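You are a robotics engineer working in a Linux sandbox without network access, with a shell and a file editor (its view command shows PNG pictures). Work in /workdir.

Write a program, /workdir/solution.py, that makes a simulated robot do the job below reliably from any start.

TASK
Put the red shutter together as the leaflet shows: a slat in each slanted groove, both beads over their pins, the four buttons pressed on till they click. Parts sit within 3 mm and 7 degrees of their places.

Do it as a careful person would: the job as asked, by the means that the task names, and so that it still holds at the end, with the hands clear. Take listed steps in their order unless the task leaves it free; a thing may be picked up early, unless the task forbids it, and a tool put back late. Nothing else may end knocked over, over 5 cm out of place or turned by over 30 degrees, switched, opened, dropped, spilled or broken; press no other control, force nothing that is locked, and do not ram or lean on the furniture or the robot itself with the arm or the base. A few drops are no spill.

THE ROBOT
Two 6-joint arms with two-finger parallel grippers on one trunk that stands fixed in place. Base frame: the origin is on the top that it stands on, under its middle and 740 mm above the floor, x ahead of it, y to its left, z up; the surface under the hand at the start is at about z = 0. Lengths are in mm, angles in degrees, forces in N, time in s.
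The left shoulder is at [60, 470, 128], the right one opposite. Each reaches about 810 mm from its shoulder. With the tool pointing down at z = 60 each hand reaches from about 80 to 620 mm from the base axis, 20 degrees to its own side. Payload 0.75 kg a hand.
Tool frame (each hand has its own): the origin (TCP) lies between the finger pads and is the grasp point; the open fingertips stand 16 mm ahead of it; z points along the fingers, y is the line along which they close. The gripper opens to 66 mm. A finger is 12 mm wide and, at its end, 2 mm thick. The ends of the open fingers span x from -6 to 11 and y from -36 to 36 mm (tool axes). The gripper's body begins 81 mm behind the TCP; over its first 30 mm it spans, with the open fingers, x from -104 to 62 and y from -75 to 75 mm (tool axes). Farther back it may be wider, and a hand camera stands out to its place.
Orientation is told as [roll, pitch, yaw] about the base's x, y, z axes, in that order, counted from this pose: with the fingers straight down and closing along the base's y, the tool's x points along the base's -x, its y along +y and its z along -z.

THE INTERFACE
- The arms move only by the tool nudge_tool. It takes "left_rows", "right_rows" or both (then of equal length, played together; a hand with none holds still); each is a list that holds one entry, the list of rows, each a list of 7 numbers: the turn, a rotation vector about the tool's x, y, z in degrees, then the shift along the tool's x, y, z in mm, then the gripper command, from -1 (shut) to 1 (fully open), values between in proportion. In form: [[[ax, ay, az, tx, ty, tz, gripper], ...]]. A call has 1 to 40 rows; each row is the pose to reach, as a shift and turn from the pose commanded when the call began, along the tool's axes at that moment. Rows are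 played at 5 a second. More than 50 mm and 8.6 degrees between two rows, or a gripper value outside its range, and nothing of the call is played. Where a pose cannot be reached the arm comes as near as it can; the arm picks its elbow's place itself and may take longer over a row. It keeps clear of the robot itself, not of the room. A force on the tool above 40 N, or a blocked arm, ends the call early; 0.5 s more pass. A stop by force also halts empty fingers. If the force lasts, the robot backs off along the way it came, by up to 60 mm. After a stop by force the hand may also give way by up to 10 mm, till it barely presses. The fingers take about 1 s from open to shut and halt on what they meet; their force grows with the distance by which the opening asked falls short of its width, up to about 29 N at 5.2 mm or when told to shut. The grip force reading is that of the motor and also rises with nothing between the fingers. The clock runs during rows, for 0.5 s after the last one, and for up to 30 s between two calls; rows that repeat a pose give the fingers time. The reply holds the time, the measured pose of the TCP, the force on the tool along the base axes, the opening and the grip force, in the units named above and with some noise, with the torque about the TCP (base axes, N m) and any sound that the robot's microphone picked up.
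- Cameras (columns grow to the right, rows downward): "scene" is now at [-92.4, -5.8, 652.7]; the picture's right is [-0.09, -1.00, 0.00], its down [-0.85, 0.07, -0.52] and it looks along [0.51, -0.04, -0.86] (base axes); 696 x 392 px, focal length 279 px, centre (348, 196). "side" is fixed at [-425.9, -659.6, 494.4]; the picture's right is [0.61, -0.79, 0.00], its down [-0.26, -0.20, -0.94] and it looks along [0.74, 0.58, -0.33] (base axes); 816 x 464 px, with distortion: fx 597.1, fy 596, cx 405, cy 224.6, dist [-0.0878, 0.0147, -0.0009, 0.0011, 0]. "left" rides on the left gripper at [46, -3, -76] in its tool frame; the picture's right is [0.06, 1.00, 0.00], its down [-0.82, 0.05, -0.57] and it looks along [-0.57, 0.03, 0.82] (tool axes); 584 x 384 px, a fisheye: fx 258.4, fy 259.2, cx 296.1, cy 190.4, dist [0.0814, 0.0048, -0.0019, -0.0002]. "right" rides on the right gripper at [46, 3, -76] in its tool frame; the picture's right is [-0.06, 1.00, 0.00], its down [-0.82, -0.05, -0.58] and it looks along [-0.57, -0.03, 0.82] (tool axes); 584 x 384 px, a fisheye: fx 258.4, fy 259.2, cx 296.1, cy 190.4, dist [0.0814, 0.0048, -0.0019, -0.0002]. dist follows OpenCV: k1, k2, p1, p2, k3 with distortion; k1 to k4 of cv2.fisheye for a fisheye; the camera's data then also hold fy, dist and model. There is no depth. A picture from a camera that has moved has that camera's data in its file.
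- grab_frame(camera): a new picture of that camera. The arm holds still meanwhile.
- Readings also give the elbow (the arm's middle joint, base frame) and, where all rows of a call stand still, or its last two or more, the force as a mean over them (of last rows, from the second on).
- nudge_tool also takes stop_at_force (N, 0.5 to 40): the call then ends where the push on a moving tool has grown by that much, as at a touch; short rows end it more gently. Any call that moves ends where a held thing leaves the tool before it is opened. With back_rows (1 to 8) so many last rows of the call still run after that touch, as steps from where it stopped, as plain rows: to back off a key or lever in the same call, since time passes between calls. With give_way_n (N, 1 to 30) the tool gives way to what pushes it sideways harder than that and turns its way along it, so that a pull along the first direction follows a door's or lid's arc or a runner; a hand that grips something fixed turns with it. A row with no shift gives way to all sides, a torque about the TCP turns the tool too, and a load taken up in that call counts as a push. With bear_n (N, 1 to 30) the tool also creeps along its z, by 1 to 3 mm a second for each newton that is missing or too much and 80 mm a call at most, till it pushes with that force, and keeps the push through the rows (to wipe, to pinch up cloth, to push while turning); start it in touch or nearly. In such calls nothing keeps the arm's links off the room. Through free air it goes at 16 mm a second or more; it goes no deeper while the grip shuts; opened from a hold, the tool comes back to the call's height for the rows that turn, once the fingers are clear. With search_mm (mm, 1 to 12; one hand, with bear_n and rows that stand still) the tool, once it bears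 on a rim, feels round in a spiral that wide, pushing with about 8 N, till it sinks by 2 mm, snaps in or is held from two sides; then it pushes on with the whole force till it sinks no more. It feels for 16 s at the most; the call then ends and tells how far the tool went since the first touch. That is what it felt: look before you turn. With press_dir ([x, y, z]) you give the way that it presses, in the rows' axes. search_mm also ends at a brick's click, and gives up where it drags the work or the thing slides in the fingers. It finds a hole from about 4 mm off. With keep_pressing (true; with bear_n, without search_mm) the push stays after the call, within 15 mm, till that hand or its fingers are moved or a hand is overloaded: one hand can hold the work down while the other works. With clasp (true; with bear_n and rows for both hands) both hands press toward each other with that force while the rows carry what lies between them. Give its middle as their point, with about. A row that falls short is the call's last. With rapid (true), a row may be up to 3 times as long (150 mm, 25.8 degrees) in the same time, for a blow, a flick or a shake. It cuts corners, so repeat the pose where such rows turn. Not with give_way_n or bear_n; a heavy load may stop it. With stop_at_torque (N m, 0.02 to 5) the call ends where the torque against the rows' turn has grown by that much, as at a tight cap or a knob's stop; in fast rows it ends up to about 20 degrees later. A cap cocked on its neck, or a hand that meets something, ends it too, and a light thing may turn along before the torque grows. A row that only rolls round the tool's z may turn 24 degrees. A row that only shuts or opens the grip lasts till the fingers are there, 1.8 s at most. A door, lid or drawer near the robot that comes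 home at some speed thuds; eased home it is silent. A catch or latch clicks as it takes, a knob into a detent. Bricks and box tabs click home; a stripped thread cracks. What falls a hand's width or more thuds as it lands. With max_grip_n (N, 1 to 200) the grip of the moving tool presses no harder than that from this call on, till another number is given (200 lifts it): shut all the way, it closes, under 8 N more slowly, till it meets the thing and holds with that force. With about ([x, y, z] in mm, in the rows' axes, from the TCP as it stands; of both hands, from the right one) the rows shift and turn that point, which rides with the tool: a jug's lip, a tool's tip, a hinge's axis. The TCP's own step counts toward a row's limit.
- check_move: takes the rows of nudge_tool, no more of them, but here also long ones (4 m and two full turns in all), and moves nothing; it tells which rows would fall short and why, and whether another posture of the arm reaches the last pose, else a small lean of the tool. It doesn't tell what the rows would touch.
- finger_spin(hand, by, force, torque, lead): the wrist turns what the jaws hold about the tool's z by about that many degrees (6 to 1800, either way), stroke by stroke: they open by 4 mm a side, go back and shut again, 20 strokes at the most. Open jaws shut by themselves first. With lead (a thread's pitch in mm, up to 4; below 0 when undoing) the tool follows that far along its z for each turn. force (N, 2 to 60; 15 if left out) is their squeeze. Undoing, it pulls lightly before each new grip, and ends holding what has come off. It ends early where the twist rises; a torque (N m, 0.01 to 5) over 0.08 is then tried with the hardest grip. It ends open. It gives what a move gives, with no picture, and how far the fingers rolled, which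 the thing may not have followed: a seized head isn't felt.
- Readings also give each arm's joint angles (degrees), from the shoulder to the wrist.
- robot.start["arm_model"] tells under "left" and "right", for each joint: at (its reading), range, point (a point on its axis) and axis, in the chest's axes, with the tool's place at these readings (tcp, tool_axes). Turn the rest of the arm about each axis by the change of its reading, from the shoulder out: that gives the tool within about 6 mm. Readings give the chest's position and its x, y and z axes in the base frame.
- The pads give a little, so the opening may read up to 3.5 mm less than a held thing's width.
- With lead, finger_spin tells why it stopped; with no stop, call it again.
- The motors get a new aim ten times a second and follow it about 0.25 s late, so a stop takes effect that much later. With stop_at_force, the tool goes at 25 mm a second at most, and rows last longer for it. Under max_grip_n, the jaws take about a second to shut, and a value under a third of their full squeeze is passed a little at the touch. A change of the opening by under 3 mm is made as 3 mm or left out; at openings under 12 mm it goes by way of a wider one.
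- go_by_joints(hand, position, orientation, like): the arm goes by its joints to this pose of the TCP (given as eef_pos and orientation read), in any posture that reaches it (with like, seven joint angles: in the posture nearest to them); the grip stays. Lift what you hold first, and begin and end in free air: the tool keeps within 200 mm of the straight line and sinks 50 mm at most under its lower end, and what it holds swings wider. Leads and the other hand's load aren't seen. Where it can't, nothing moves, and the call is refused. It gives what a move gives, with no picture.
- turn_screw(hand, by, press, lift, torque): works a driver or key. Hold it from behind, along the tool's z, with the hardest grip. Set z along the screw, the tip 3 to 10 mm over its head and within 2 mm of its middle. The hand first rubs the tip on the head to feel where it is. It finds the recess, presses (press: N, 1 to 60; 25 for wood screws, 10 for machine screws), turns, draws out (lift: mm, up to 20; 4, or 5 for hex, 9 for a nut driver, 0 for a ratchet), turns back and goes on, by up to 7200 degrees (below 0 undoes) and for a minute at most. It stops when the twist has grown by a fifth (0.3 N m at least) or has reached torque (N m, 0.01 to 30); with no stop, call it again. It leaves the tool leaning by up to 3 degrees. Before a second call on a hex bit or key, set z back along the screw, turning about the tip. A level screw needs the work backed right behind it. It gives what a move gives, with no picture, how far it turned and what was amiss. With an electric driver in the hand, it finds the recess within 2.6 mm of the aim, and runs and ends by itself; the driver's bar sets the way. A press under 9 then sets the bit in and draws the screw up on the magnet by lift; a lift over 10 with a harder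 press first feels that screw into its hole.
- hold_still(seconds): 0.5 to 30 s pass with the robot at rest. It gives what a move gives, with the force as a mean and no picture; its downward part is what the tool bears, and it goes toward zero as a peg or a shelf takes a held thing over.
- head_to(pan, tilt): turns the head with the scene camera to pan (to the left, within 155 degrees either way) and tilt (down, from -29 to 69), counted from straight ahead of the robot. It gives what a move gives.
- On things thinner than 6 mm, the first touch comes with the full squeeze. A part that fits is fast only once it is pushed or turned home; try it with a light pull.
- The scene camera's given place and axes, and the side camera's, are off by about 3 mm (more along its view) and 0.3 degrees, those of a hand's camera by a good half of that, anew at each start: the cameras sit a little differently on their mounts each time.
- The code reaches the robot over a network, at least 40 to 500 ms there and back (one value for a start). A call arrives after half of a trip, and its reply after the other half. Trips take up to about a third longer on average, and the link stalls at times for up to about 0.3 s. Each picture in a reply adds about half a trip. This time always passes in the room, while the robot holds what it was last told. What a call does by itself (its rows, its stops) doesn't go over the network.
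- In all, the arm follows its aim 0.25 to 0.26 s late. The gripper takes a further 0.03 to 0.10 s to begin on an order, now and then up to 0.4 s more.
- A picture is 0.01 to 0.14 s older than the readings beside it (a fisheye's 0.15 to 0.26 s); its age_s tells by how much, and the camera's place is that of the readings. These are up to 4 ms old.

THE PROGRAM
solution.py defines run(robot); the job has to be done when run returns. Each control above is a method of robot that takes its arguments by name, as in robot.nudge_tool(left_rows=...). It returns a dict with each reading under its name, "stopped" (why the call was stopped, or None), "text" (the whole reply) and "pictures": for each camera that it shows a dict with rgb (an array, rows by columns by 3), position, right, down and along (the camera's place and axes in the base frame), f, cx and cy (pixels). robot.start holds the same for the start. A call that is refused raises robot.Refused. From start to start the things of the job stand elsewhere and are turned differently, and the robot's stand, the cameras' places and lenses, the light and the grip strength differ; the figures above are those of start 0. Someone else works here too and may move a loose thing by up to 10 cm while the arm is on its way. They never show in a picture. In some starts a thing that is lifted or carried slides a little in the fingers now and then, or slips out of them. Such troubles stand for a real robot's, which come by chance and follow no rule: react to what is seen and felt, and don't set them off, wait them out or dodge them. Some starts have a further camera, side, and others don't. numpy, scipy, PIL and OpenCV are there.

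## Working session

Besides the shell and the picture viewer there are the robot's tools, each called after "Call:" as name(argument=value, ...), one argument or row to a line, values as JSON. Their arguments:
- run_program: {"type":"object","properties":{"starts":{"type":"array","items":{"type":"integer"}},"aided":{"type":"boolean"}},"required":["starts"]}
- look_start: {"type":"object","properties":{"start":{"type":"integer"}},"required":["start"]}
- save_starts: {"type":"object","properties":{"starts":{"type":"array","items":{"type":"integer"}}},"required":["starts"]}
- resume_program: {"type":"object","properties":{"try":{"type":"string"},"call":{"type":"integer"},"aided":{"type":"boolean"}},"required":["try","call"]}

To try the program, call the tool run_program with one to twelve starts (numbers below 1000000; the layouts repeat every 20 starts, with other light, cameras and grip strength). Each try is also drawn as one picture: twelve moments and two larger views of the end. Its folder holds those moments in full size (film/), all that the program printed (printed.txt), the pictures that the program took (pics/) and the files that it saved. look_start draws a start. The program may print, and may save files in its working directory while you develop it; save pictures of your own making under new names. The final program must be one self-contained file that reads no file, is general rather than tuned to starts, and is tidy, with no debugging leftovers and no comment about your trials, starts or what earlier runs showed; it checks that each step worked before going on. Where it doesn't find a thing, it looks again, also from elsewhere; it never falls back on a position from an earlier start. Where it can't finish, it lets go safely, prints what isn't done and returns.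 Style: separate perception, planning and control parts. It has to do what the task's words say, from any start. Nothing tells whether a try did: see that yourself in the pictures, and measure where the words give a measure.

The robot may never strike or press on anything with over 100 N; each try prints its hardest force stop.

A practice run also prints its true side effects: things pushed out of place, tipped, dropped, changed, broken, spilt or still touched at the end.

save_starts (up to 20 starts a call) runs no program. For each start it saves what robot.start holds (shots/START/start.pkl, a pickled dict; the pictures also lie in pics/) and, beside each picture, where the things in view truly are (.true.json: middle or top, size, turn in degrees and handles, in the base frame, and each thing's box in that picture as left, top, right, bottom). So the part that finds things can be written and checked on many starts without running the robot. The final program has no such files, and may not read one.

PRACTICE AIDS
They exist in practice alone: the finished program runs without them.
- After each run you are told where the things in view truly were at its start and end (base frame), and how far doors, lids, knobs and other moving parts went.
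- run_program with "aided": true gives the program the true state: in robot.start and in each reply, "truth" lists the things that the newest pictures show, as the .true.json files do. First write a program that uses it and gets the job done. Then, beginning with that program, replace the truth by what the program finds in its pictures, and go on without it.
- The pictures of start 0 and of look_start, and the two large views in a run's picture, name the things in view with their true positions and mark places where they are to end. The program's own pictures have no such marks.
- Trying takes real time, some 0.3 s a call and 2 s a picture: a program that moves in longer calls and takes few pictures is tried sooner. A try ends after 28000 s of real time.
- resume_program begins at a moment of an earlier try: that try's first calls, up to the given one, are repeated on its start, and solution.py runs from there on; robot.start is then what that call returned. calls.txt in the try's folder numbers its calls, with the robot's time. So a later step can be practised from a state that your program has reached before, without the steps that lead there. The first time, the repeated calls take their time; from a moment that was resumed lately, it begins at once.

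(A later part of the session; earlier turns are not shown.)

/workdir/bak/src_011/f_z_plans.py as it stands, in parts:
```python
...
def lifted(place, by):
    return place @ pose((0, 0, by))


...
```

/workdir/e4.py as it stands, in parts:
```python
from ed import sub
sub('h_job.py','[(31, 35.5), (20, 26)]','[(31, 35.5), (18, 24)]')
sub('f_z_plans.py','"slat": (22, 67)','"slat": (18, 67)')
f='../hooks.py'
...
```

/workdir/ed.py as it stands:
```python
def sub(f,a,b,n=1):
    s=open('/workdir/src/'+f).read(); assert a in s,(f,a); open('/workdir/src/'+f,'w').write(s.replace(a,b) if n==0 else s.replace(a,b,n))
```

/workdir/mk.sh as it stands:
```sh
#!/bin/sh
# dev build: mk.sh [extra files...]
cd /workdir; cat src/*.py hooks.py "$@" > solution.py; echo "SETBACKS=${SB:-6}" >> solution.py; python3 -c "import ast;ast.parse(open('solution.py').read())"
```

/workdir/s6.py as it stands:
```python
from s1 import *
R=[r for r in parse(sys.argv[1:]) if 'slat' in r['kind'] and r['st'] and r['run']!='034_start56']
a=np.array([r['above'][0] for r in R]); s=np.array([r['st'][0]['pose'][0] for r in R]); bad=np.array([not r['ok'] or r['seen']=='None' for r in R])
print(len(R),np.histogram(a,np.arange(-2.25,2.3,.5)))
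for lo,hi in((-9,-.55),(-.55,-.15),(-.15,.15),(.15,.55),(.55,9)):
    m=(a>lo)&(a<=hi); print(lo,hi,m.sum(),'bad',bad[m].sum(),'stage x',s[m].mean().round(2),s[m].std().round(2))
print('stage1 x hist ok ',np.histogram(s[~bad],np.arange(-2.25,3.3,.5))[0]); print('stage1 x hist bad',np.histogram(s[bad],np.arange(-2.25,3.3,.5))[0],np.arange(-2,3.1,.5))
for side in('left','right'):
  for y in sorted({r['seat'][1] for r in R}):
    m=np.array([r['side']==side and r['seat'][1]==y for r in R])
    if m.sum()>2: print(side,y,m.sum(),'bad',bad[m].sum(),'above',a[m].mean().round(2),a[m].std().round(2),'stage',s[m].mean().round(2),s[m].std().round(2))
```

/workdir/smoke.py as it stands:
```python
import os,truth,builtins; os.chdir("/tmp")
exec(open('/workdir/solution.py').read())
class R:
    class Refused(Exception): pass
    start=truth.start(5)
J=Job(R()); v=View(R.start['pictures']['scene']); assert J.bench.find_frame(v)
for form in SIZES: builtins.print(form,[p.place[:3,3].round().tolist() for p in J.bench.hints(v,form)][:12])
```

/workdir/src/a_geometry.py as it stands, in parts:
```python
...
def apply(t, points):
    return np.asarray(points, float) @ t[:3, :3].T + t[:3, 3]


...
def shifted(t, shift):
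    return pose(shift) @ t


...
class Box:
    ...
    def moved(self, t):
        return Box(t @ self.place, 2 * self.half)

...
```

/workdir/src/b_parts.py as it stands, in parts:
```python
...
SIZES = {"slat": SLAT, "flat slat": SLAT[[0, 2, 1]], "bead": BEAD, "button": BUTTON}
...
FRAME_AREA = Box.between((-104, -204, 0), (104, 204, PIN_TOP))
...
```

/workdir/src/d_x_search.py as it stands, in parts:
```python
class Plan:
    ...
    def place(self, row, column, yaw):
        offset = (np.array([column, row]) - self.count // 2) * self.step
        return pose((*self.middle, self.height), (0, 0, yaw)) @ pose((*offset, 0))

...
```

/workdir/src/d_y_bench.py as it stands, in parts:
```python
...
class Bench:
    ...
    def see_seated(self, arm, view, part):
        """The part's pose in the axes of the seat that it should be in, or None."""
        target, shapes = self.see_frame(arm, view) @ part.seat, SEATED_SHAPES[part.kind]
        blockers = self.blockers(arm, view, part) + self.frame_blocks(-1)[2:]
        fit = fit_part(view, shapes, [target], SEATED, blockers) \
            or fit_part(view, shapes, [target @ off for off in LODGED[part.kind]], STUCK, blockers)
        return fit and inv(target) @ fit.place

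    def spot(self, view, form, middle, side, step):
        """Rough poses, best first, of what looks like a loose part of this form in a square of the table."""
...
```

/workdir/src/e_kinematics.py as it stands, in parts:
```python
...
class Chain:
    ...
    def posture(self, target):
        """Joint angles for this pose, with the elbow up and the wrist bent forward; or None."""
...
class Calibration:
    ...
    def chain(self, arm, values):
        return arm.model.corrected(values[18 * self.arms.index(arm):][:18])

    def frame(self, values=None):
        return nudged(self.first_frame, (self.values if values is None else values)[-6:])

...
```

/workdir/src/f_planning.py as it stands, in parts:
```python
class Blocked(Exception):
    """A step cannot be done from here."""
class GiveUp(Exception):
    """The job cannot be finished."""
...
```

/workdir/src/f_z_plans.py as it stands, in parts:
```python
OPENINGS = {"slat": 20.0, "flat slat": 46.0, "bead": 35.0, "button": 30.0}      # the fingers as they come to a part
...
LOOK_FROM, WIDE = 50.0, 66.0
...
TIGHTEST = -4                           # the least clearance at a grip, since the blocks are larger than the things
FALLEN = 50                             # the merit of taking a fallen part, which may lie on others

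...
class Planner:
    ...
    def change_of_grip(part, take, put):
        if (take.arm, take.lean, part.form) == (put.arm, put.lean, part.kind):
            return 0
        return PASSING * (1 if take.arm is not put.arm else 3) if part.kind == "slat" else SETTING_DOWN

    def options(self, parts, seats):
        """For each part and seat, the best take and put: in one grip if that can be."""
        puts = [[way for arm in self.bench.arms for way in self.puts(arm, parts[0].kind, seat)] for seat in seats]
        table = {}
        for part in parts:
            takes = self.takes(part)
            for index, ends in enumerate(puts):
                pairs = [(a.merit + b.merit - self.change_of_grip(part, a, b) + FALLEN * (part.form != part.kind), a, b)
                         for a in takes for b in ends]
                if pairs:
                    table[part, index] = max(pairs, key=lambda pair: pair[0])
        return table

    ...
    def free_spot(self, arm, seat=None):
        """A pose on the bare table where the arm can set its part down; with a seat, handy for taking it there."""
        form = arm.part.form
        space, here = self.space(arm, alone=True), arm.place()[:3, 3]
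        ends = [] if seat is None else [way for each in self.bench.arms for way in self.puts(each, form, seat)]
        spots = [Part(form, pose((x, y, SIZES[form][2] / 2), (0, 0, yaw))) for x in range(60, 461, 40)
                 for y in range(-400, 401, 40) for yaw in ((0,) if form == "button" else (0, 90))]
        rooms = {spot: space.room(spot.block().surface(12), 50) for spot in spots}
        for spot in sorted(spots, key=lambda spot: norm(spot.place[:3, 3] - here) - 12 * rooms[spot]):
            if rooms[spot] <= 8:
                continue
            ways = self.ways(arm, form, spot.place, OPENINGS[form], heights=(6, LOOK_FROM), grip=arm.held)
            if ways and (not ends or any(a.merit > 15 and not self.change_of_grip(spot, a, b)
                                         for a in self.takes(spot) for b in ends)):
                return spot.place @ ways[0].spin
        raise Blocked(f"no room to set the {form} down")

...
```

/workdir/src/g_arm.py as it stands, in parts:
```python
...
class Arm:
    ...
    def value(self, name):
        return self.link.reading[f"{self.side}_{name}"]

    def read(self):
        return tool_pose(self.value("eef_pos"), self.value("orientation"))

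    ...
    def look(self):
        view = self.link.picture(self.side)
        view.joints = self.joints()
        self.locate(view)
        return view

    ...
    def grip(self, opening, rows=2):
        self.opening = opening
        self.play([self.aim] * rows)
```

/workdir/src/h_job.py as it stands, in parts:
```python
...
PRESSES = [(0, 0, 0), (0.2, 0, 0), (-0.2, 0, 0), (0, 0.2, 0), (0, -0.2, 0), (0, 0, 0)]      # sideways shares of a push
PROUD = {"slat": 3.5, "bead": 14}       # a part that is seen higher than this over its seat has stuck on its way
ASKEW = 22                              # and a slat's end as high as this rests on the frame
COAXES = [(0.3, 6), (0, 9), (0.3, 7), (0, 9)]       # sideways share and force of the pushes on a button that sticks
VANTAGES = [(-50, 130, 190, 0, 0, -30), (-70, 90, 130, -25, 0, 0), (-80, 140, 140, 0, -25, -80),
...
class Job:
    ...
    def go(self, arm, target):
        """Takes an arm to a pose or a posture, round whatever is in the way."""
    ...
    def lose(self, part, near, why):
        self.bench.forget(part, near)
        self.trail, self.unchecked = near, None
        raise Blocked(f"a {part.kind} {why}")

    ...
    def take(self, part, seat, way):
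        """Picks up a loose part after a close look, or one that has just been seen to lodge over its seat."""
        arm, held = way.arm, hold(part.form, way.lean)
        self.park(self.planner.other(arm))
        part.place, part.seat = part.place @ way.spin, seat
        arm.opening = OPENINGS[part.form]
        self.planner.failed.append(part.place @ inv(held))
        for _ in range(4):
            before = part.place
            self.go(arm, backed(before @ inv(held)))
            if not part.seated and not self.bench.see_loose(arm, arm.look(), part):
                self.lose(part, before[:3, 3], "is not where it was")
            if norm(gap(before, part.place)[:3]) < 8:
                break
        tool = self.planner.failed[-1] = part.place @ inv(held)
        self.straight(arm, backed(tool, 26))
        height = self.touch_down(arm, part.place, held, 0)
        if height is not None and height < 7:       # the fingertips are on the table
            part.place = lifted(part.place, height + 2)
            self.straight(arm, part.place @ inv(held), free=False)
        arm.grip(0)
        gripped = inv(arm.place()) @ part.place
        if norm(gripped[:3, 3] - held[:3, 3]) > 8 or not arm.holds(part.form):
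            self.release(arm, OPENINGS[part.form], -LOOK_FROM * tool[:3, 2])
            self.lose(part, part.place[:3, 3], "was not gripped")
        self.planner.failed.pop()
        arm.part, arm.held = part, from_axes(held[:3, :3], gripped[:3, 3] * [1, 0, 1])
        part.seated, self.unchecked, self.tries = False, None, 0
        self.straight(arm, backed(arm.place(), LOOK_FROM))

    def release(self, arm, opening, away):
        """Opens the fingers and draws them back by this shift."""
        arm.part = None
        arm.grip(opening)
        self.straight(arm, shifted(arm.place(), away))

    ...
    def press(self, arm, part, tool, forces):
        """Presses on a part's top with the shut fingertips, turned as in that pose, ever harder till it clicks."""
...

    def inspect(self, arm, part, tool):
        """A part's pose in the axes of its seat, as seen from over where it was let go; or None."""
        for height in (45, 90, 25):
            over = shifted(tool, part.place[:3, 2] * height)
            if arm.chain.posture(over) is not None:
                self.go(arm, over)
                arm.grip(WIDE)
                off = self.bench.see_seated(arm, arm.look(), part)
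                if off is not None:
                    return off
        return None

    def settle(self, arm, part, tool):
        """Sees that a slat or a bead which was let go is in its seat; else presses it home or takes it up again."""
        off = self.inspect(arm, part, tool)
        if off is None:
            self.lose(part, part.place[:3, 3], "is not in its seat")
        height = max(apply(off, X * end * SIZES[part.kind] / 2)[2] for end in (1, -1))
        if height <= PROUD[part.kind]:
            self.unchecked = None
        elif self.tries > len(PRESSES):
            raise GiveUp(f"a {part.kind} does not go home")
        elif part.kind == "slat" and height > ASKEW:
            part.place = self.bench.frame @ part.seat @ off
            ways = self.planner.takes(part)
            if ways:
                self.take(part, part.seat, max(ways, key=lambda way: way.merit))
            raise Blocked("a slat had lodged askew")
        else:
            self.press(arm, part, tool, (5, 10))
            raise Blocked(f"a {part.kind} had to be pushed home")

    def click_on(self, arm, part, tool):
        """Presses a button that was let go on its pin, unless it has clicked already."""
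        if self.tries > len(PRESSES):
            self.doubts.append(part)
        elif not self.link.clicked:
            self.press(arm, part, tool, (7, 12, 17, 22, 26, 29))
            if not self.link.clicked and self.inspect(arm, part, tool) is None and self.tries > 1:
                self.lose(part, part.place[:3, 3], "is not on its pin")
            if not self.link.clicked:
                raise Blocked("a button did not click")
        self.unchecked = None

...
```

```bash
cd /workdir; python3 - <<'E'
from ed import sub
f='h_job.py'
sub(f,'''        if height is not None and height < 7:       # the fingertips are on the table
            part.place = lifted(part.place, height + 2)
''','''        if height is not None and height < 7:
            if arm.value("wrist_force")[2] > 8:         # the fingertips are on the table
                part.place = lifted(part.place, height + 2)
''')
sub(f,'''            self.release(arm, OPENINGS[part.form], -LOOK_FROM * tool[:3, 2])
            self.lose(part''','''            self.release(arm, OPENINGS[part.form], -LOOK_FROM * tool[:3, 2])
            if part.seated:
                raise Blocked(f"a {part.kind} was not gripped where it seemed to lodge")
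            self.lose(part''')
sub(f,'''PROUD = {"slat": 3.5, "bead": 14}       # a part that is seen higher than this over its seat has stuck on its way
ASKEW = 22                              # and a slat's end as high as this rests on the frame
''','''PROUD = {"slat": 3.5, "bead": 14, "button": 14}     # a part that is seen higher over its seat has stuck on its way
ASKEW = 22                                          # and a slat's end as high as this rests on the frame
''')
s=open('src/h_job.py').read()
a=s.index('    def inspect('); b=s.index('    def click_on(')
s=s[:a]+'''    def inspect(self, arm, part, tool):
        """Looks from over where a part was let go, again and again unless it is seen to be down in its seat.

        Gives how high it was seen to stand at the least, with its pose in the seat's axes; or None."""
        sights = []
        for distance in (45, 90, 25):
            over = shifted(tool, part.seat[:3, 2] @ self.bench.frame[:3, :3].T * distance)
            if arm.chain.posture(over) is None or any(height <= PROUD[part.kind] for height, _ in sights):
                continue
            self.go(arm, over)
            arm.grip(WIDE)
            off = self.bench.see_seated(arm, arm.look(), part)
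            if off is not None:
                sights.append((max(apply(off, X * end * SIZES[part.kind] / 2)[2] for end in (1, -1)), off))
        return min(sights, key=lambda sight: sight[0], default=None)

    def settle(self, arm, part, tool):
        """Sees that a slat or a bead which was let go is in its seat; else presses it home or takes it up again."""
        sight = self.inspect(arm, part, tool)
        if sight is None:
            self.lose(part, part.place[:3, 3], "is not in its seat")
        height, off = sight
        if height <= PROUD[part.kind]:
            self.unchecked = None
        elif self.tries > len(PRESSES):
            raise GiveUp(f"a {part.kind} does not go home")
        elif part.kind == "slat" and height > ASKEW:
            part.place = part.place @ off
            for way in sorted(self.planner.takes(part), key=lambda way: way.merit)[-1:]:
                self.take(part, part.seat, way)
            raise Blocked("a slat had lodged askew")
        else:
            self.press(arm, part, tool, (5, 10))
            raise Blocked(f"a {part.kind} had to be pushed home")

'''.replace("part.seat[:3, 2] @ self.bench.frame[:3, :3].T * distance","part.place[:3, 2] * distance").replace('''        sight = self.inspect(arm, part, tool)
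''','''        part.place = self.bench.frame @ part.seat
        sight = self.inspect(arm, part, tool)
''').replace('''            for way in sorted(self.planner.takes(part), key=lambda way: way.merit)[-1:]:
                self.take(part, part.seat, way)
''','''            ways = self.planner.takes(part)
            if ways:
                self.take(part, part.seat, max(ways, key=lambda way: way.merit))
''')+s[b:]
open('src/h_job.py','w').write(s)
f='f_z_plans.py'
sub(f,'''FALLEN = 50                             # the merit of taking a fallen part, which may lie on others''','''ASTRAY = 50                             # the merit of taking a part that has fallen or been set down, and is in the way''')
sub(f,'''            takes = self.takes(part)
            for index, ends in enumerate(puts):
                pairs = [(a.merit + b.merit - self.change_of_grip(part, a, b) + FALLEN * (part.form != part.kind), a, b)
                         for a in takes for b in ends]
''','''            takes, bonus = self.takes(part), ASTRAY * (part.form != part.kind or part.seat is not None)
            for index, ends in enumerate(puts):
                pairs = [(a.merit + b.merit - self.change_of_grip(part, a, b) + bonus, a, b)
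                         for a in takes for b in ends]
''')
sub(f,'''            if rooms[spot] <= 8:
''','''            if rooms[spot] <= 8 or FRAME_AREA.moved(self.bench.frame).distance(spot.place[:3, 3]) < 0:
''')
E
SB=14 ./mk.sh; python3 lint.py | grep -v "unused local"; awk 'length>120' src/*.py; python3 s6.py 045 | head -8; grep -h "Setback" runs/045_*/log.txt | sort | uniq -c;  grep -B9 "a bead missed" runs/045_start86/log.txt | cut -c1-200; grep -B6 "slat missed" runs/045_start84/log.txt | cut -c1-200
```

```text
undefined go run
unused def restore
unused def carry_on
unused def __getattr__
unused global restore
unused global carry_on
unused attr camera
blank3 []
116 (array([ 0,  2,  1, 30, 56, 23,  3,  1,  0]), array([-2.25, -1.75, -1.25, -0.75, -0.25,  0.25,  0.75,  1.25,  1.75,  2.25]))
-9 -0.55 4 bad 0 stage x 0.05 0.5
-0.55 -0.15 37 bad 6 stage x 0.25 0.44
-0.15 0.15 35 bad 6 stage x 0.33 0.63
0.15 0.55 33 bad 2 stage x 0.31 0.5
0.55 9 7 bad 1 stage x 0.87 0.25
stage1 x hist ok  [ 0  0  0 15 39 28 16  3  0  0  0]
stage1 x hist bad [0 0 0 0 2 8 3 1 0 1 0] [-2.  -1.5 -1.  -0.5  0.   0.5  1.   1.5  2.   2.5  3. ]
      1 Setback: a bead is not in the fingers.
      1 Setback: a bead missed its seat.
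      1 Setback: a button is not in the fingers.
      4 Setback: a button is not where it was.
      1 Setback: a pose is out of reach.
      3 Setback: a slat is not in the fingers.
     15 Setback: a slat missed its seat.
      1 Setback: a slat was not gripped.
   p76 stage [-0.1 -0.1 31.7 -0.1 -0.  -0. ] F [-5.2, -8.7, 1.3] d [-0.1 -0.1 -0.2 -0.  -0.2  0.1] 69/0.90 71/0.92 71/0.95 
   p77 stage [ 0.2  0.1 17.9 -0.1  0.2 -0. ] F [-6.2, -9.4, 0.9] d [-0.3  0.1  0.  -0.   0.   0. ] 61/0.87 37/0.57/0.76 59/0.85/0.88 
   last [ 0.2  0.1 17.9 -0.1  0.2 -0. ] F [-6.2, -9.4, 0.9]
   p78 seated -0.7 258/0.95 37/0.94 
c304 p78 TAKE bead [188. -61.  17.] -> [86.  0. 56.] right 0 t=738
   p80 held d [ 0.3 -0.6 -0.4 -0.   0.4  0.3] 174/0.89 176/0.89 170/0.87 151/0.74 157/0.78 155/0.73 
   above [-0.4 -0.2 24.6  0.   0.1 -0. ] right
   p81 stage [ 0.3 -0.4 18.6 -0.1  0.2 -0. ] F [-0.7, -0.6, 12.8] d [ 0.1  0.1  0.6  0.   0.5 -0. ] 181/0.90 184/0.90 163/0.81 178/0.88 164/0.79 156/0.72 
   MISS
Setback: a bead missed its seat.
   p50 held d [-1.3 -0.  -1.6 -0.  -0.2 -0. ] 76/0.90/0.92 75/0.87 
   stand d -0.3 calls 2 F [-5.3, -7.8, 4.3]
   p51 held d [-0.   0.   0.1 -0.   0.2 -0. ] 72/0.86/0.86 72/0.86/0.86 74/0.87/0.88 
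   above [-0.3  0.1 46.4  0.1  0.1  0.3] right
   p52 stage [ 1.7  4.  37.   0.7  0.1  0.2] F [-4.8, -8.1, 8.6] d [-0.  -0.   0.2 -0.   0.3 -0. ] 76/0.91 
   MISS
Setback: a slat missed its seat.
```

```bash
cd /workdir && cat src/*.py > solution.py && python3 smoke.py; python3 lint.py | grep -v "unused local"; awk 'length>120' src/*.py; wc -l src/*.py solution.py
```

```text
slat [[281.0, -416.0, 24.0], [292.0, -449.0, 24.0], [245.0, 223.0, 24.0], [263.0, 288.0, 24.0], [254.0, 256.0, 24.0], [272.0, -383.0, 24.0], [237.0, 190.0, 24.0], [272.0, 321.0, 24.0], [301.0, -483.0, 24.0], [382.0, -372.0, 24.0], [179.0, -500.0, 24.0], [401.0, -401.0, 24.0]]
flat slat [[-23.0, 552.0, 24.0], [-47.0, -552.0, 24.0], [6.0, -556.0, 46.0], [-26.0, 568.0, 4.0], [5.0, 550.0, 46.0], [-52.0, -589.0, 4.0], [251.0, 196.0, 4.0], [286.0, -401.0, 4.0], [277.0, -387.0, 24.0], [264.0, -373.0, 46.0], [241.0, 189.0, 24.0], [231.0, 183.0, 46.0]]
bead [[139.0, -102.0, 16.0], [97.0, -105.0, 16.0]]
button [[120.0, 272.0, 8.0], [120.0, -372.0, 8.0], [-36.0, -98.0, 8.0], [96.0, 158.0, 8.0], [254.0, -324.0, 8.0], [360.0, 322.0, 8.0], [-60.0, 232.0, 8.0], [620.0, 460.0, 8.0], [222.0, -516.0, 8.0], [120.0, -286.0, 8.0], [146.0, -292.0, 8.0], [100.0, 82.0, 8.0]]
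unused def run
unused global run
blank3 []
    17 src/00_head.py
   126 src/a_geometry.py
    41 src/b_parts.py
   191 src/c_vision.py
    54 src/d_shapes.py
    96 src/d_x_search.py
   224 src/d_y_bench.py
   150 src/e_kinematics.py
   139 src/f_planning.py
   195 src/f_z_plans.py
   168 src/g_arm.py
   469 src/h_job.py
  1870 solution.py
  3740 total
```

```bash
cd /workdir && cat src/h_job.py
```

```text
class Fitting:
    """How a kind of part is lowered into its seat.

    ends: the points of it that go in first; within: how well they have to be lined up, and above: how high over the
    seat; stages: the heights that it is lowered to, each with the height that its ends have to get below there;
    tries: how often one grip is tried; aim: a shift along the part; aside: how far from the seat it is looked at,
    toward the frame's middle and toward the shoulder; stands: its height over the seat where it can be stood there."""

    def __init__(self, ends, within, above, stages, tries, aim, aside, stands=None):
        self.ends, self.within, self.above, self.stages = np.array(ends, float), within, above, stages
        self.tries, self.aim, self.aside, self.stands = tries, aim, np.array([*aside, 0.0]), stands

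    def offsets(self, place, part):
        return apply(inv(place) @ part, self.ends) - self.ends


FITTINGS = {
    "slat": Fitting(ends=[(79, 0, -18), (-79, 0, -18)], within=(0.5, 1.2, 2), above=47, stages=[(31, 35.5), (18, 24)],
                    tries=3, aim=-0.7, aside=(0, 16.5), stands=41.8),
    "bead": Fitting(ends=[(130, 0, 0), (-130, 0, 0)], within=(0.7, 0.7, 2), above=25, stages=[(13, 17.5), (2, 10)],
                    tries=3, aim=-0.5, aside=(50, 0)),
    "button": Fitting(ends=[(0, 0, -8)], within=(0.45, 0.45, 2), above=14, stages=[(1.5, 6)],
                      tries=1, aim=-0.5, aside=(0, 31), stands=0)}
TRIES = [(0, 0, 0), (0, 0, 0), (-0.6, 0, 0), (0, -0.7, 0), (0.8, 0, 0), (-0.6, 0.7, 0)]     # shifts of the aim, in turn
PRESSES = [(0, 0, 0), (0.2, 0, 0), (-0.2, 0, 0), (0, 0.2, 0), (0, -0.2, 0), (0, 0, 0)]      # sideways shares of a push
PROUD = {"slat": 3.5, "bead": 14, "button": 14}     # a part that is seen higher over its seat has stuck on its way
ASKEW = 22                                          # and a slat's end as high as this rests on the frame
COAXES = [(0.3, 6), (0, 9), (0.3, 7), (0, 9)]       # sideways share and force of the pushes on a button that sticks
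VANTAGES = [(-50, 130, 190, 0, 0, -30), (-70, 90, 130, -25, 0, 0), (-80, 140, 140, 0, -25, -80),
            (-20, 170, 130, 10, 20, 10), (-130, 110, 140, -15, -20, -20)]       # the left hand's, in the frame's axes
SETBACKS, STEPS = 25, 120           # so many at the most before the job is given up


class Job:
    """The steps of the leaflet."""

    def __init__(self, robot):
        self.link = Link(robot)
        self.arms = [Arm(self.link, side) for side in ("left", "right")]
        self.bench = Bench(View(robot.start["pictures"]["scene"]), self.arms)
        self.planner = Planner(self.bench)
        self.misses = 0             # how often the part in hand has missed its seat
        self.regrips = 0            # how often its grip has been given up
        self.tries = 0              # how often it has been tried in its present grip, or checked since it was let go
        self.trail = None           # where a part was lost that has not been looked for yet
        self.unchecked = None       # the arm, the part and the tool's pose of a release that has not been checked yet
        self.doubts = []            # buttons that were not heard to click

    # ---- moves

    def travel(self, arm, path, **options):
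        done = arm.follow(path, **options)
        self.check_grip(arm)
        return done

    def go(self, arm, target):
        """Takes an arm to a pose or a posture, round whatever is in the way."""
        goal = arm.chain.posture(target) if np.shape(target) == (4, 4) else target
        if goal is None:
            raise Blocked("a pose is out of reach")
        if np.abs(arm.joints() - goal).max() < 1:
            return
        if not arm.aim_known:
            arm.renew_aim()
        if not self.travel(arm, self.planner.space(arm).route(arm.joints(), goal, [self.planner.rest(arm)])):
            raise Blocked("an arm was stopped on its way")

    def straight(self, arm, *targets, pace=10.0, **options):
        path, space = [arm.joints()], self.planner.space(arm)
        for target in targets:
            leg = space.line(path[-1], target)
            if leg is None:
                raise Blocked("a pose is out of reach")
            path += leg[1:]
        return self.travel(arm, path, pace=pace, **options)

    def park(self, arm):
        self.go(arm, self.planner.rest(arm))

    def touch_down(self, arm, place, held, deepest):
        """Lowers the hand as if to bring a part in this grip to this place, or so much deeper, till it is held up.

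        The steps are the finer the stiffer the arm is there. Gives the height at which it was held up, or None."""
        step = np.clip((norm((place[:3, 3] - arm.chain.shoulder)[:2]) / 180) ** 2, 1.5, 4.5)
        for depth in np.arange(deepest, 2 * step - 9.5, -step)[::-1]:
            self.straight(arm, lifted(place, -depth) @ inv(held), pace=4, free=False)
            height = ((arm.place() @ held)[2, 3] - place[2, 3]) / place[2, 2]
            if height + depth > 0.9 * step:
                return height
        return None

    # ---- getting ready, and finding things

    def gaze(self, pan, tilt):
        self.link.call("head_to", pan=pan, tilt=tilt)

    def prepare(self):
        view, gazes = View(self.link.robot.start["pictures"]["scene"]), [(0, 62), (20, 52), (-20, 52), (0, 45)]
        while not self.bench.find_frame(view):
            if not gazes:
                raise GiveUp("the frame is not to be seen")
            self.gaze(*gazes.pop(0))
            view = self.link.picture("scene")
        self.gaze(0, 62)
        for arm in self.arms:
            self.park(arm)
        self.bench.find_frame(self.link.picture("scene"))
        for arm in self.arms:
            self.calibrate(arm)
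            self.park(arm)
        self.survey(SEATS)

    def calibrate(self, arm):
        """Looks at the frame from several vantages, which tells how the arm stands against its readings."""
        side = np.sign(arm.chain.shoulder[1])
        for x, y, z, roll, pitch, yaw in VANTAGES:
            tool = self.bench.frame @ tool_pose((x, side * y, z), (side * roll, pitch, side * yaw))
            if self.planner.space(arm).allows(tool, 25) is not None:
                self.go(arm, tool)
                self.bench.see_frame(arm, arm.look())

    def survey(self, forms):
        """Looks for the parts that are not accounted for: with the scene camera, then closely with a hand's."""
        for arm in self.arms:
            self.park(arm)
        scene = self.link.picture("scene")
        for form in forms:
            kind, visited = kind_of(form), []
            for hint in self.bench.hints(scene, form) if self.bench.lacking(kind) else []:
                point = hint.place[:3, 3]
                if not self.bench.lacking(kind) or len(visited) > COUNTS[kind] // 2 + 4:
                    break
                if self.bench.is_new(hint) and all(norm(point - p) > 50 for p in visited):
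                    visited.append(point)
                    self.look_for([form], point, hint.place[:3, 0 if kind == "bead" else 1])

    def look_for(self, forms, point, across=Y):
        try:
            arm, posture = self.planner.viewpoint(point, across)
            self.park(self.planner.other(arm))
            arm.opening = WIDE
            self.go(arm, posture)
        except Blocked:
            return
        view = arm.look()
        for form in forms:
            self.bench.find(arm, view, form, point)

    def search(self, kind):
        """Looks where a part was lost, then over the whole table from afar, then patch by patch."""
        trail, self.trail = self.trail, None
        if trail is not None:
            self.look_for(FORMS[kind], trail * [1, 1, 0])
        if self.bench.lacking(kind):
            self.survey(FORMS[kind])
        for x, y in itertools.product((60, 260, 460), range(-450, 451, 180)):
            if not self.bench.loose(kind):
                self.look_for(FORMS[kind], np.array([x, y, 0.0]))
        if not self.bench.loose(kind):
            raise GiveUp(f"a {kind} is not to be found")

    def lose(self, part, near, why):
        self.bench.forget(part, near)
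        self.trail, self.unchecked = near, None
        raise Blocked(f"a {part.kind} {why}")

    # ---- taking a part

    def check_grip(self, arm):
        if arm.part and not arm.holds(arm.part.form):
            part, arm.part = arm.part, None
            self.lose(part, (arm.place() @ arm.held)[:3, 3], "is not in the fingers")

    def give_up_grip(self, part, why):
        self.tries = max(self.tries, FITTINGS[part.kind].tries)
        raise Blocked(f"a {part.kind} {why}")

    def take(self, part, seat, way):
        """Picks up a loose part after a close look, or one that has just been seen to lodge over its seat."""
        arm, held = way.arm, hold(part.form, way.lean)
        self.park(self.planner.other(arm))
        part.place, part.seat = part.place @ way.spin, seat
        arm.opening = OPENINGS[part.form]
        self.planner.failed.append(part.place @ inv(held))
        for _ in range(4):
            before = part.place
            self.go(arm, backed(before @ inv(held)))
            if not part.seated and not self.bench.see_loose(arm, arm.look(), part):
                self.lose(part, before[:3, 3], "is not where it was")
            if norm(gap(before, part.place)[:3]) < 8:
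                break
        tool = self.planner.failed[-1] = part.place @ inv(held)
        self.straight(arm, backed(tool, 26))
        height = self.touch_down(arm, part.place, held, 0)
        if height is not None and height < 7:
            if arm.value("wrist_force")[2] > 8:         # the fingertips are on the table
                part.place = lifted(part.place, height + 2)
            self.straight(arm, part.place @ inv(held), free=False)
        arm.grip(0)
        gripped = inv(arm.place()) @ part.place
        if norm(gripped[:3, 3] - held[:3, 3]) > 8 or not arm.holds(part.form):
            self.release(arm, OPENINGS[part.form], -LOOK_FROM * tool[:3, 2])
            if part.seated:
                raise Blocked(f"a {part.kind} was not gripped where it seemed to lodge")
            self.lose(part, part.place[:3, 3], "was not gripped")
        self.planner.failed.pop()
        arm.part, arm.held = part, from_axes(held[:3, :3], gripped[:3, 3] * [1, 0, 1])
        part.seated, self.unchecked, self.tries = False, None, 0
        self.straight(arm, backed(arm.place(), LOOK_FROM))

    def release(self, arm, opening, away):
        """Opens the fingers and draws them back by this shift."""
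        arm.part = None
        arm.grip(opening)
        self.straight(arm, shifted(arm.place(), away))

    def offer(self, giver, taker, held):
        """Holds a slat out till the other hand sees it as it means to grip it; gives that hand's pose for the grip."""
        for _ in range(3):
            self.park(taker)
            place, turn = self.planner.meeting(giver)
            self.go(giver, place @ inv(giver.held))
            place = giver.place() @ giver.held @ turn
            self.go(taker, backed(place @ inv(held)))
            seen = self.bench.see_offered(taker.look(), place, giver)
            if seen is None:
                break
            slide = gap(giver.held, inv(giver.place()) @ seen @ inv(turn)) * [1, 0, 1, 0, 1, 0]
            giver.held = nudged(giver.held, slide)
            if abs(slide[4]) < 10:
                return seen @ inv(held)
        self.give_up_grip(giver.part, "is not seen by the hand that is to take it")

    def pass_slat(self, giver):
        taker, part, held = self.planner.other(giver), giver.part, hold("slat", 0)
        taker.opening = 40
        self.straight(taker, self.offer(giver, taker, held))
        taker.grip(0)
        if not taker.holds("slat"):
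            self.release(taker, 40, -LOOK_FROM * taker.place()[:3, 2])
            self.give_up_grip(part, "was missed by the other hand")
        part.form, taker.part, taker.held, self.tries = "slat", part, held, 0
        self.release(giver, giver.width() + 26, -LOOK_FROM * giver.place()[:3, 2])
        self.park(giver)

    def set_down(self, arm, seat=None):
        part = arm.part
        part.place = self.planner.free_spot(arm, seat)
        self.hover(arm, part.place)
        self.stand(arm, part.place)
        self.straight(arm, part.place @ inv(arm.held), free=False)
        self.release(arm, OPENINGS[part.form], Z * LOOK_FROM)

    def let_go(self, arm):
        """Lowers the held part onto whatever is under it and opens the fingers."""
        opening, height = OPENINGS[arm.part.form], (arm.place() @ arm.held)[2, 3]
        self.straight(arm, shifted(arm.place(), -Z * height), free=False, stop_at_force=15)
        self.release(arm, opening, Z * LOOK_FROM)

    def hover(self, arm, place):
        """Brings the held part over this place. Tells whether it is fit to be stood there; a slat is looked at."""
        self.go(arm, lifted(place, 25) @ inv(arm.held))
        return arm.part.form != "slat" or self.bench.see_held(arm, arm.look(), CARRIED)

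    def stand(self, arm, place):
        """Lowers the held part till it stands firmly at this place, which levels it and tells how high it is held."""
        height = self.touch_down(arm, place, arm.held, 14.5)
        if height is not None:
            arm.held = lifted(arm.held, -height)

    # ---- putting a part in its place

    def deliver(self, arm):
        """Puts the held part in its seat, or gets it into another grip."""
        self.check_grip(arm)
        part = arm.part
        self.park(self.planner.other(arm))
        self.tries += 1
        spent = self.tries > FITTINGS[part.kind].tries
        self.regrips += spent
        way = not spent and self.planner.delivery(arm)
        if not way and part.kind == "slat" and self.regrips < 2:
            self.pass_slat(arm)
        elif not way:
            self.regrips = self.tries = 0
            self.set_down(arm, part.seat)
        elif self.insert(arm, part.seat @ way.spin):
            part.place, part.seated, self.unchecked = self.bench.frame @ part.seat, True, (arm, part, arm.place())
            self.misses = self.regrips = self.tries = 0
            self.release(arm, RELEASES[part.kind], part.place[:3, 2] * 45)
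        else:
            self.misses += 1
            raise Blocked(f"a {part.kind} missed its seat")

    def sight(self, arm, seat, fitting):
        """Beside the seat, makes out how the part is held and how the frame lies; gives the seat's pose so seen."""
        beside = self.bench.frame @ pose(fitting.aside * np.sign([-seat[0, 3], arm.chain.shoulder[1], 0])) @ seat
        if fitting.stands is None:
            self.go(arm, lifted(beside, fitting.above + 9) @ inv(arm.held))
        elif self.hover(arm, lifted(beside, fitting.stands)):
            self.stand(arm, lifted(beside, fitting.stands))
            self.straight(arm, lifted(beside, fitting.above + 9) @ inv(arm.held), free=False)
        else:
            self.give_up_grip(arm.part, "is not seen to sit well in the fingers")
        view = arm.look()
        frame = self.bench.see_frame(arm, view)
        self.bench.see_held(arm, view)
        return frame @ seat

    def line_up(self, arm, place, fitting):
        self.straight(arm, lifted(place, 8) @ inv(arm.held), place @ inv(arm.held))
        for _ in range(4):
            if (np.abs(fitting.offsets(place, arm.place() @ arm.held)) < fitting.within).all():
                return
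            self.straight(arm, place @ inv(arm.held))

    @staticmethod
    def coax(arm, place):
        """Bears on a button while it sticks on the point of its pin: now toward its seat, now straight down.

        Then it eases off, since a click that comes while a picture is taken is not heard."""
        for share, force in COAXES:
            middle = (arm.place() @ arm.held)[:3, 3]
            way = place[:3, 3] - middle
            if way[2] > -4.5 or not arm.push(middle, force * (share * unit(way * [1, 1, 0]) - Z)):
                break
        arm.push(place[:3, 3], np.zeros(3))

    def insert(self, arm, seat):
        """Lowers the held part into its seat, or takes it up again if it misses. Tells whether it went in."""
        fitting, self.link.clicked = FITTINGS[arm.part.kind], False
        place = self.sight(arm, seat, fitting) @ pose(X * fitting.aim + TRIES[self.misses % len(TRIES)])
        self.line_up(arm, lifted(place, fitting.above), fitting)
        for height, limit in fitting.stages:
            self.straight(arm, lifted(place, height) @ inv(arm.held), pace=4, free=False)
            if arm.part.kind == "button":
                self.coax(arm, place)
            unseen = not self.bench.see_held(arm, arm.look()) and arm.part.kind == "slat"
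            heights = fitting.offsets(place, arm.place() @ arm.held)[:, 2]
            if unseen or heights.max() > limit:
                self.straight(arm, shifted(arm.place(), place[:3, 2] * (fitting.above + 9 - heights.min())), free=False)
                return False
        return True

    def press(self, arm, part, tool, forces):
        """Presses on a part's top with the shut fingertips, turned as in that pose, ever harder till it clicks."""
        up, height = part.place[:3, 2], SIZES[part.kind][2]
        tip = apply(tool, (2 - np.clip(40 * tool[:3, 0] @ up, -5, 5), 0, 16))
        top = part.place[:3, 3] + up * height / 2
        arm.grip(0)
        self.straight(arm, shifted(tool, top - tip + up * height), shifted(tool, top - tip + up * 5))
        self.straight(arm, shifted(tool, top - tip), pace=3, free=False)
        touch, aside = apply(inv(arm.place()), top), PRESSES[(self.tries - 1) % len(PRESSES)]
        for force in forces:
            slid = norm(np.cross(apply(arm.place(), touch) - top, up))
            if self.link.clicked or slid > 4 or not arm.push(top, force * (aside - up)):
                break
        self.straight(arm, shifted(arm.place(), up * 40), free=False)

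    def inspect(self, arm, part, tool):
        """Looks from over where a part was let go, again and again unless it is seen to be down in its seat.

        Gives how high it was seen to stand at the least, with its pose in the seat's axes; or None."""
        sights = []
        for distance in (45, 90, 25):
            over = shifted(tool, part.place[:3, 2] * distance)
            if arm.chain.posture(over) is None or any(height <= PROUD[part.kind] for height, _ in sights):
                continue
            self.go(arm, over)
            arm.grip(WIDE)
            off = self.bench.see_seated(arm, arm.look(), part)
            if off is not None:
                sights.append((max(apply(off, X * end * SIZES[part.kind] / 2)[2] for end in (1, -1)), off))
        return min(sights, key=lambda sight: sight[0], default=None)

    def settle(self, arm, part, tool):
        """Sees that a slat or a bead which was let go is in its seat; else presses it home or takes it up again."""
        part.place = self.bench.frame @ part.seat
        sight = self.inspect(arm, part, tool)
        if sight is None:
            self.lose(part, part.place[:3, 3], "is not in its seat")
        height, off = sight
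        if height <= PROUD[part.kind]:
            self.unchecked = None
        elif self.tries > len(PRESSES):
            raise GiveUp(f"a {part.kind} does not go home")
        elif part.kind == "slat" and height > ASKEW:
            part.place = part.place @ off
            ways = self.planner.takes(part)
            if ways:
                self.take(part, part.seat, max(ways, key=lambda way: way.merit))
            raise Blocked("a slat had lodged askew")
        else:
            self.press(arm, part, tool, (5, 10))
            raise Blocked(f"a {part.kind} had to be pushed home")

    def click_on(self, arm, part, tool):
        """Presses a button that was let go on its pin, unless it has clicked already."""
        if self.tries > len(PRESSES):
            self.doubts.append(part)
        elif not self.link.clicked:
            self.press(arm, part, tool, (7, 12, 17, 22, 26, 29))
            if not self.link.clicked and self.inspect(arm, part, tool) is None and self.tries > 1:
                self.lose(part, part.place[:3, 3], "is not on its pin")
            if not self.link.clicked:
                raise Blocked("a button did not click")
        self.unchecked = None

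    # ---- the whole job

    def advance(self, kind):
        holder = next((arm for arm in self.arms if arm.part), None)
        if holder:
            self.deliver(holder)
        elif self.unchecked:
            self.tries += 1
            (self.click_on if self.unchecked[1].kind == "button" else self.settle)(*self.unchecked)
        elif self.trail is not None or not self.bench.loose(kind):
            self.search(kind)
        else:
            seats, part = self.bench.free_seats(kind), self.bench.loose(kind)[0]
            choice = self.planner.choose(kind, seats[:1] if kind == "slat" else seats)
            if choice is None:
                self.lose(part, part.place[:3, 3], "is out of reach")
            self.take(*choice)

    def assemble(self):
        self.prepare()
        setbacks = 0
        for _ in range(STEPS):
            kinds = [kind for kind in SEATS if self.bench.free_seats(kind)]
            if not kinds and not self.unchecked:
                return
            try:
                self.advance(kinds[0] if kinds else None)
            except Blocked as setback:
                print(f"Setback: {setback}.")
                setbacks += 1
                if setbacks > SETBACKS:
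                    break
        raise GiveUp("too much went wrong")

    def withdraw(self):
        """Sets down what is held and takes the hands clear."""
        for step, arm in itertools.product((self.set_down, self.park, self.let_go, self.park), self.arms):
            try:
                if arm.part or step == self.park:
                    step(arm)
            except Blocked as trouble:
                print(f"The {arm.side} arm could not withdraw: {trouble}.")

    def report(self):
        for kind in SEATS:
            if self.bench.free_seats(kind):
                print(f"Not done: {len(self.bench.free_seats(kind))} of {COUNTS[kind]} {kind}s are not in place.")
        for part in self.doubts + ([self.unchecked[1]] if self.unchecked else []):
            print(f"Not done: a {part.kind} is not known to be home.")


def run(robot):
    job = Job(robot)
    try:
        job.assemble()
    except (Blocked, GiveUp) as trouble:
        print(f"Giving up: {trouble}.")
    job.withdraw()
    job.report()
```

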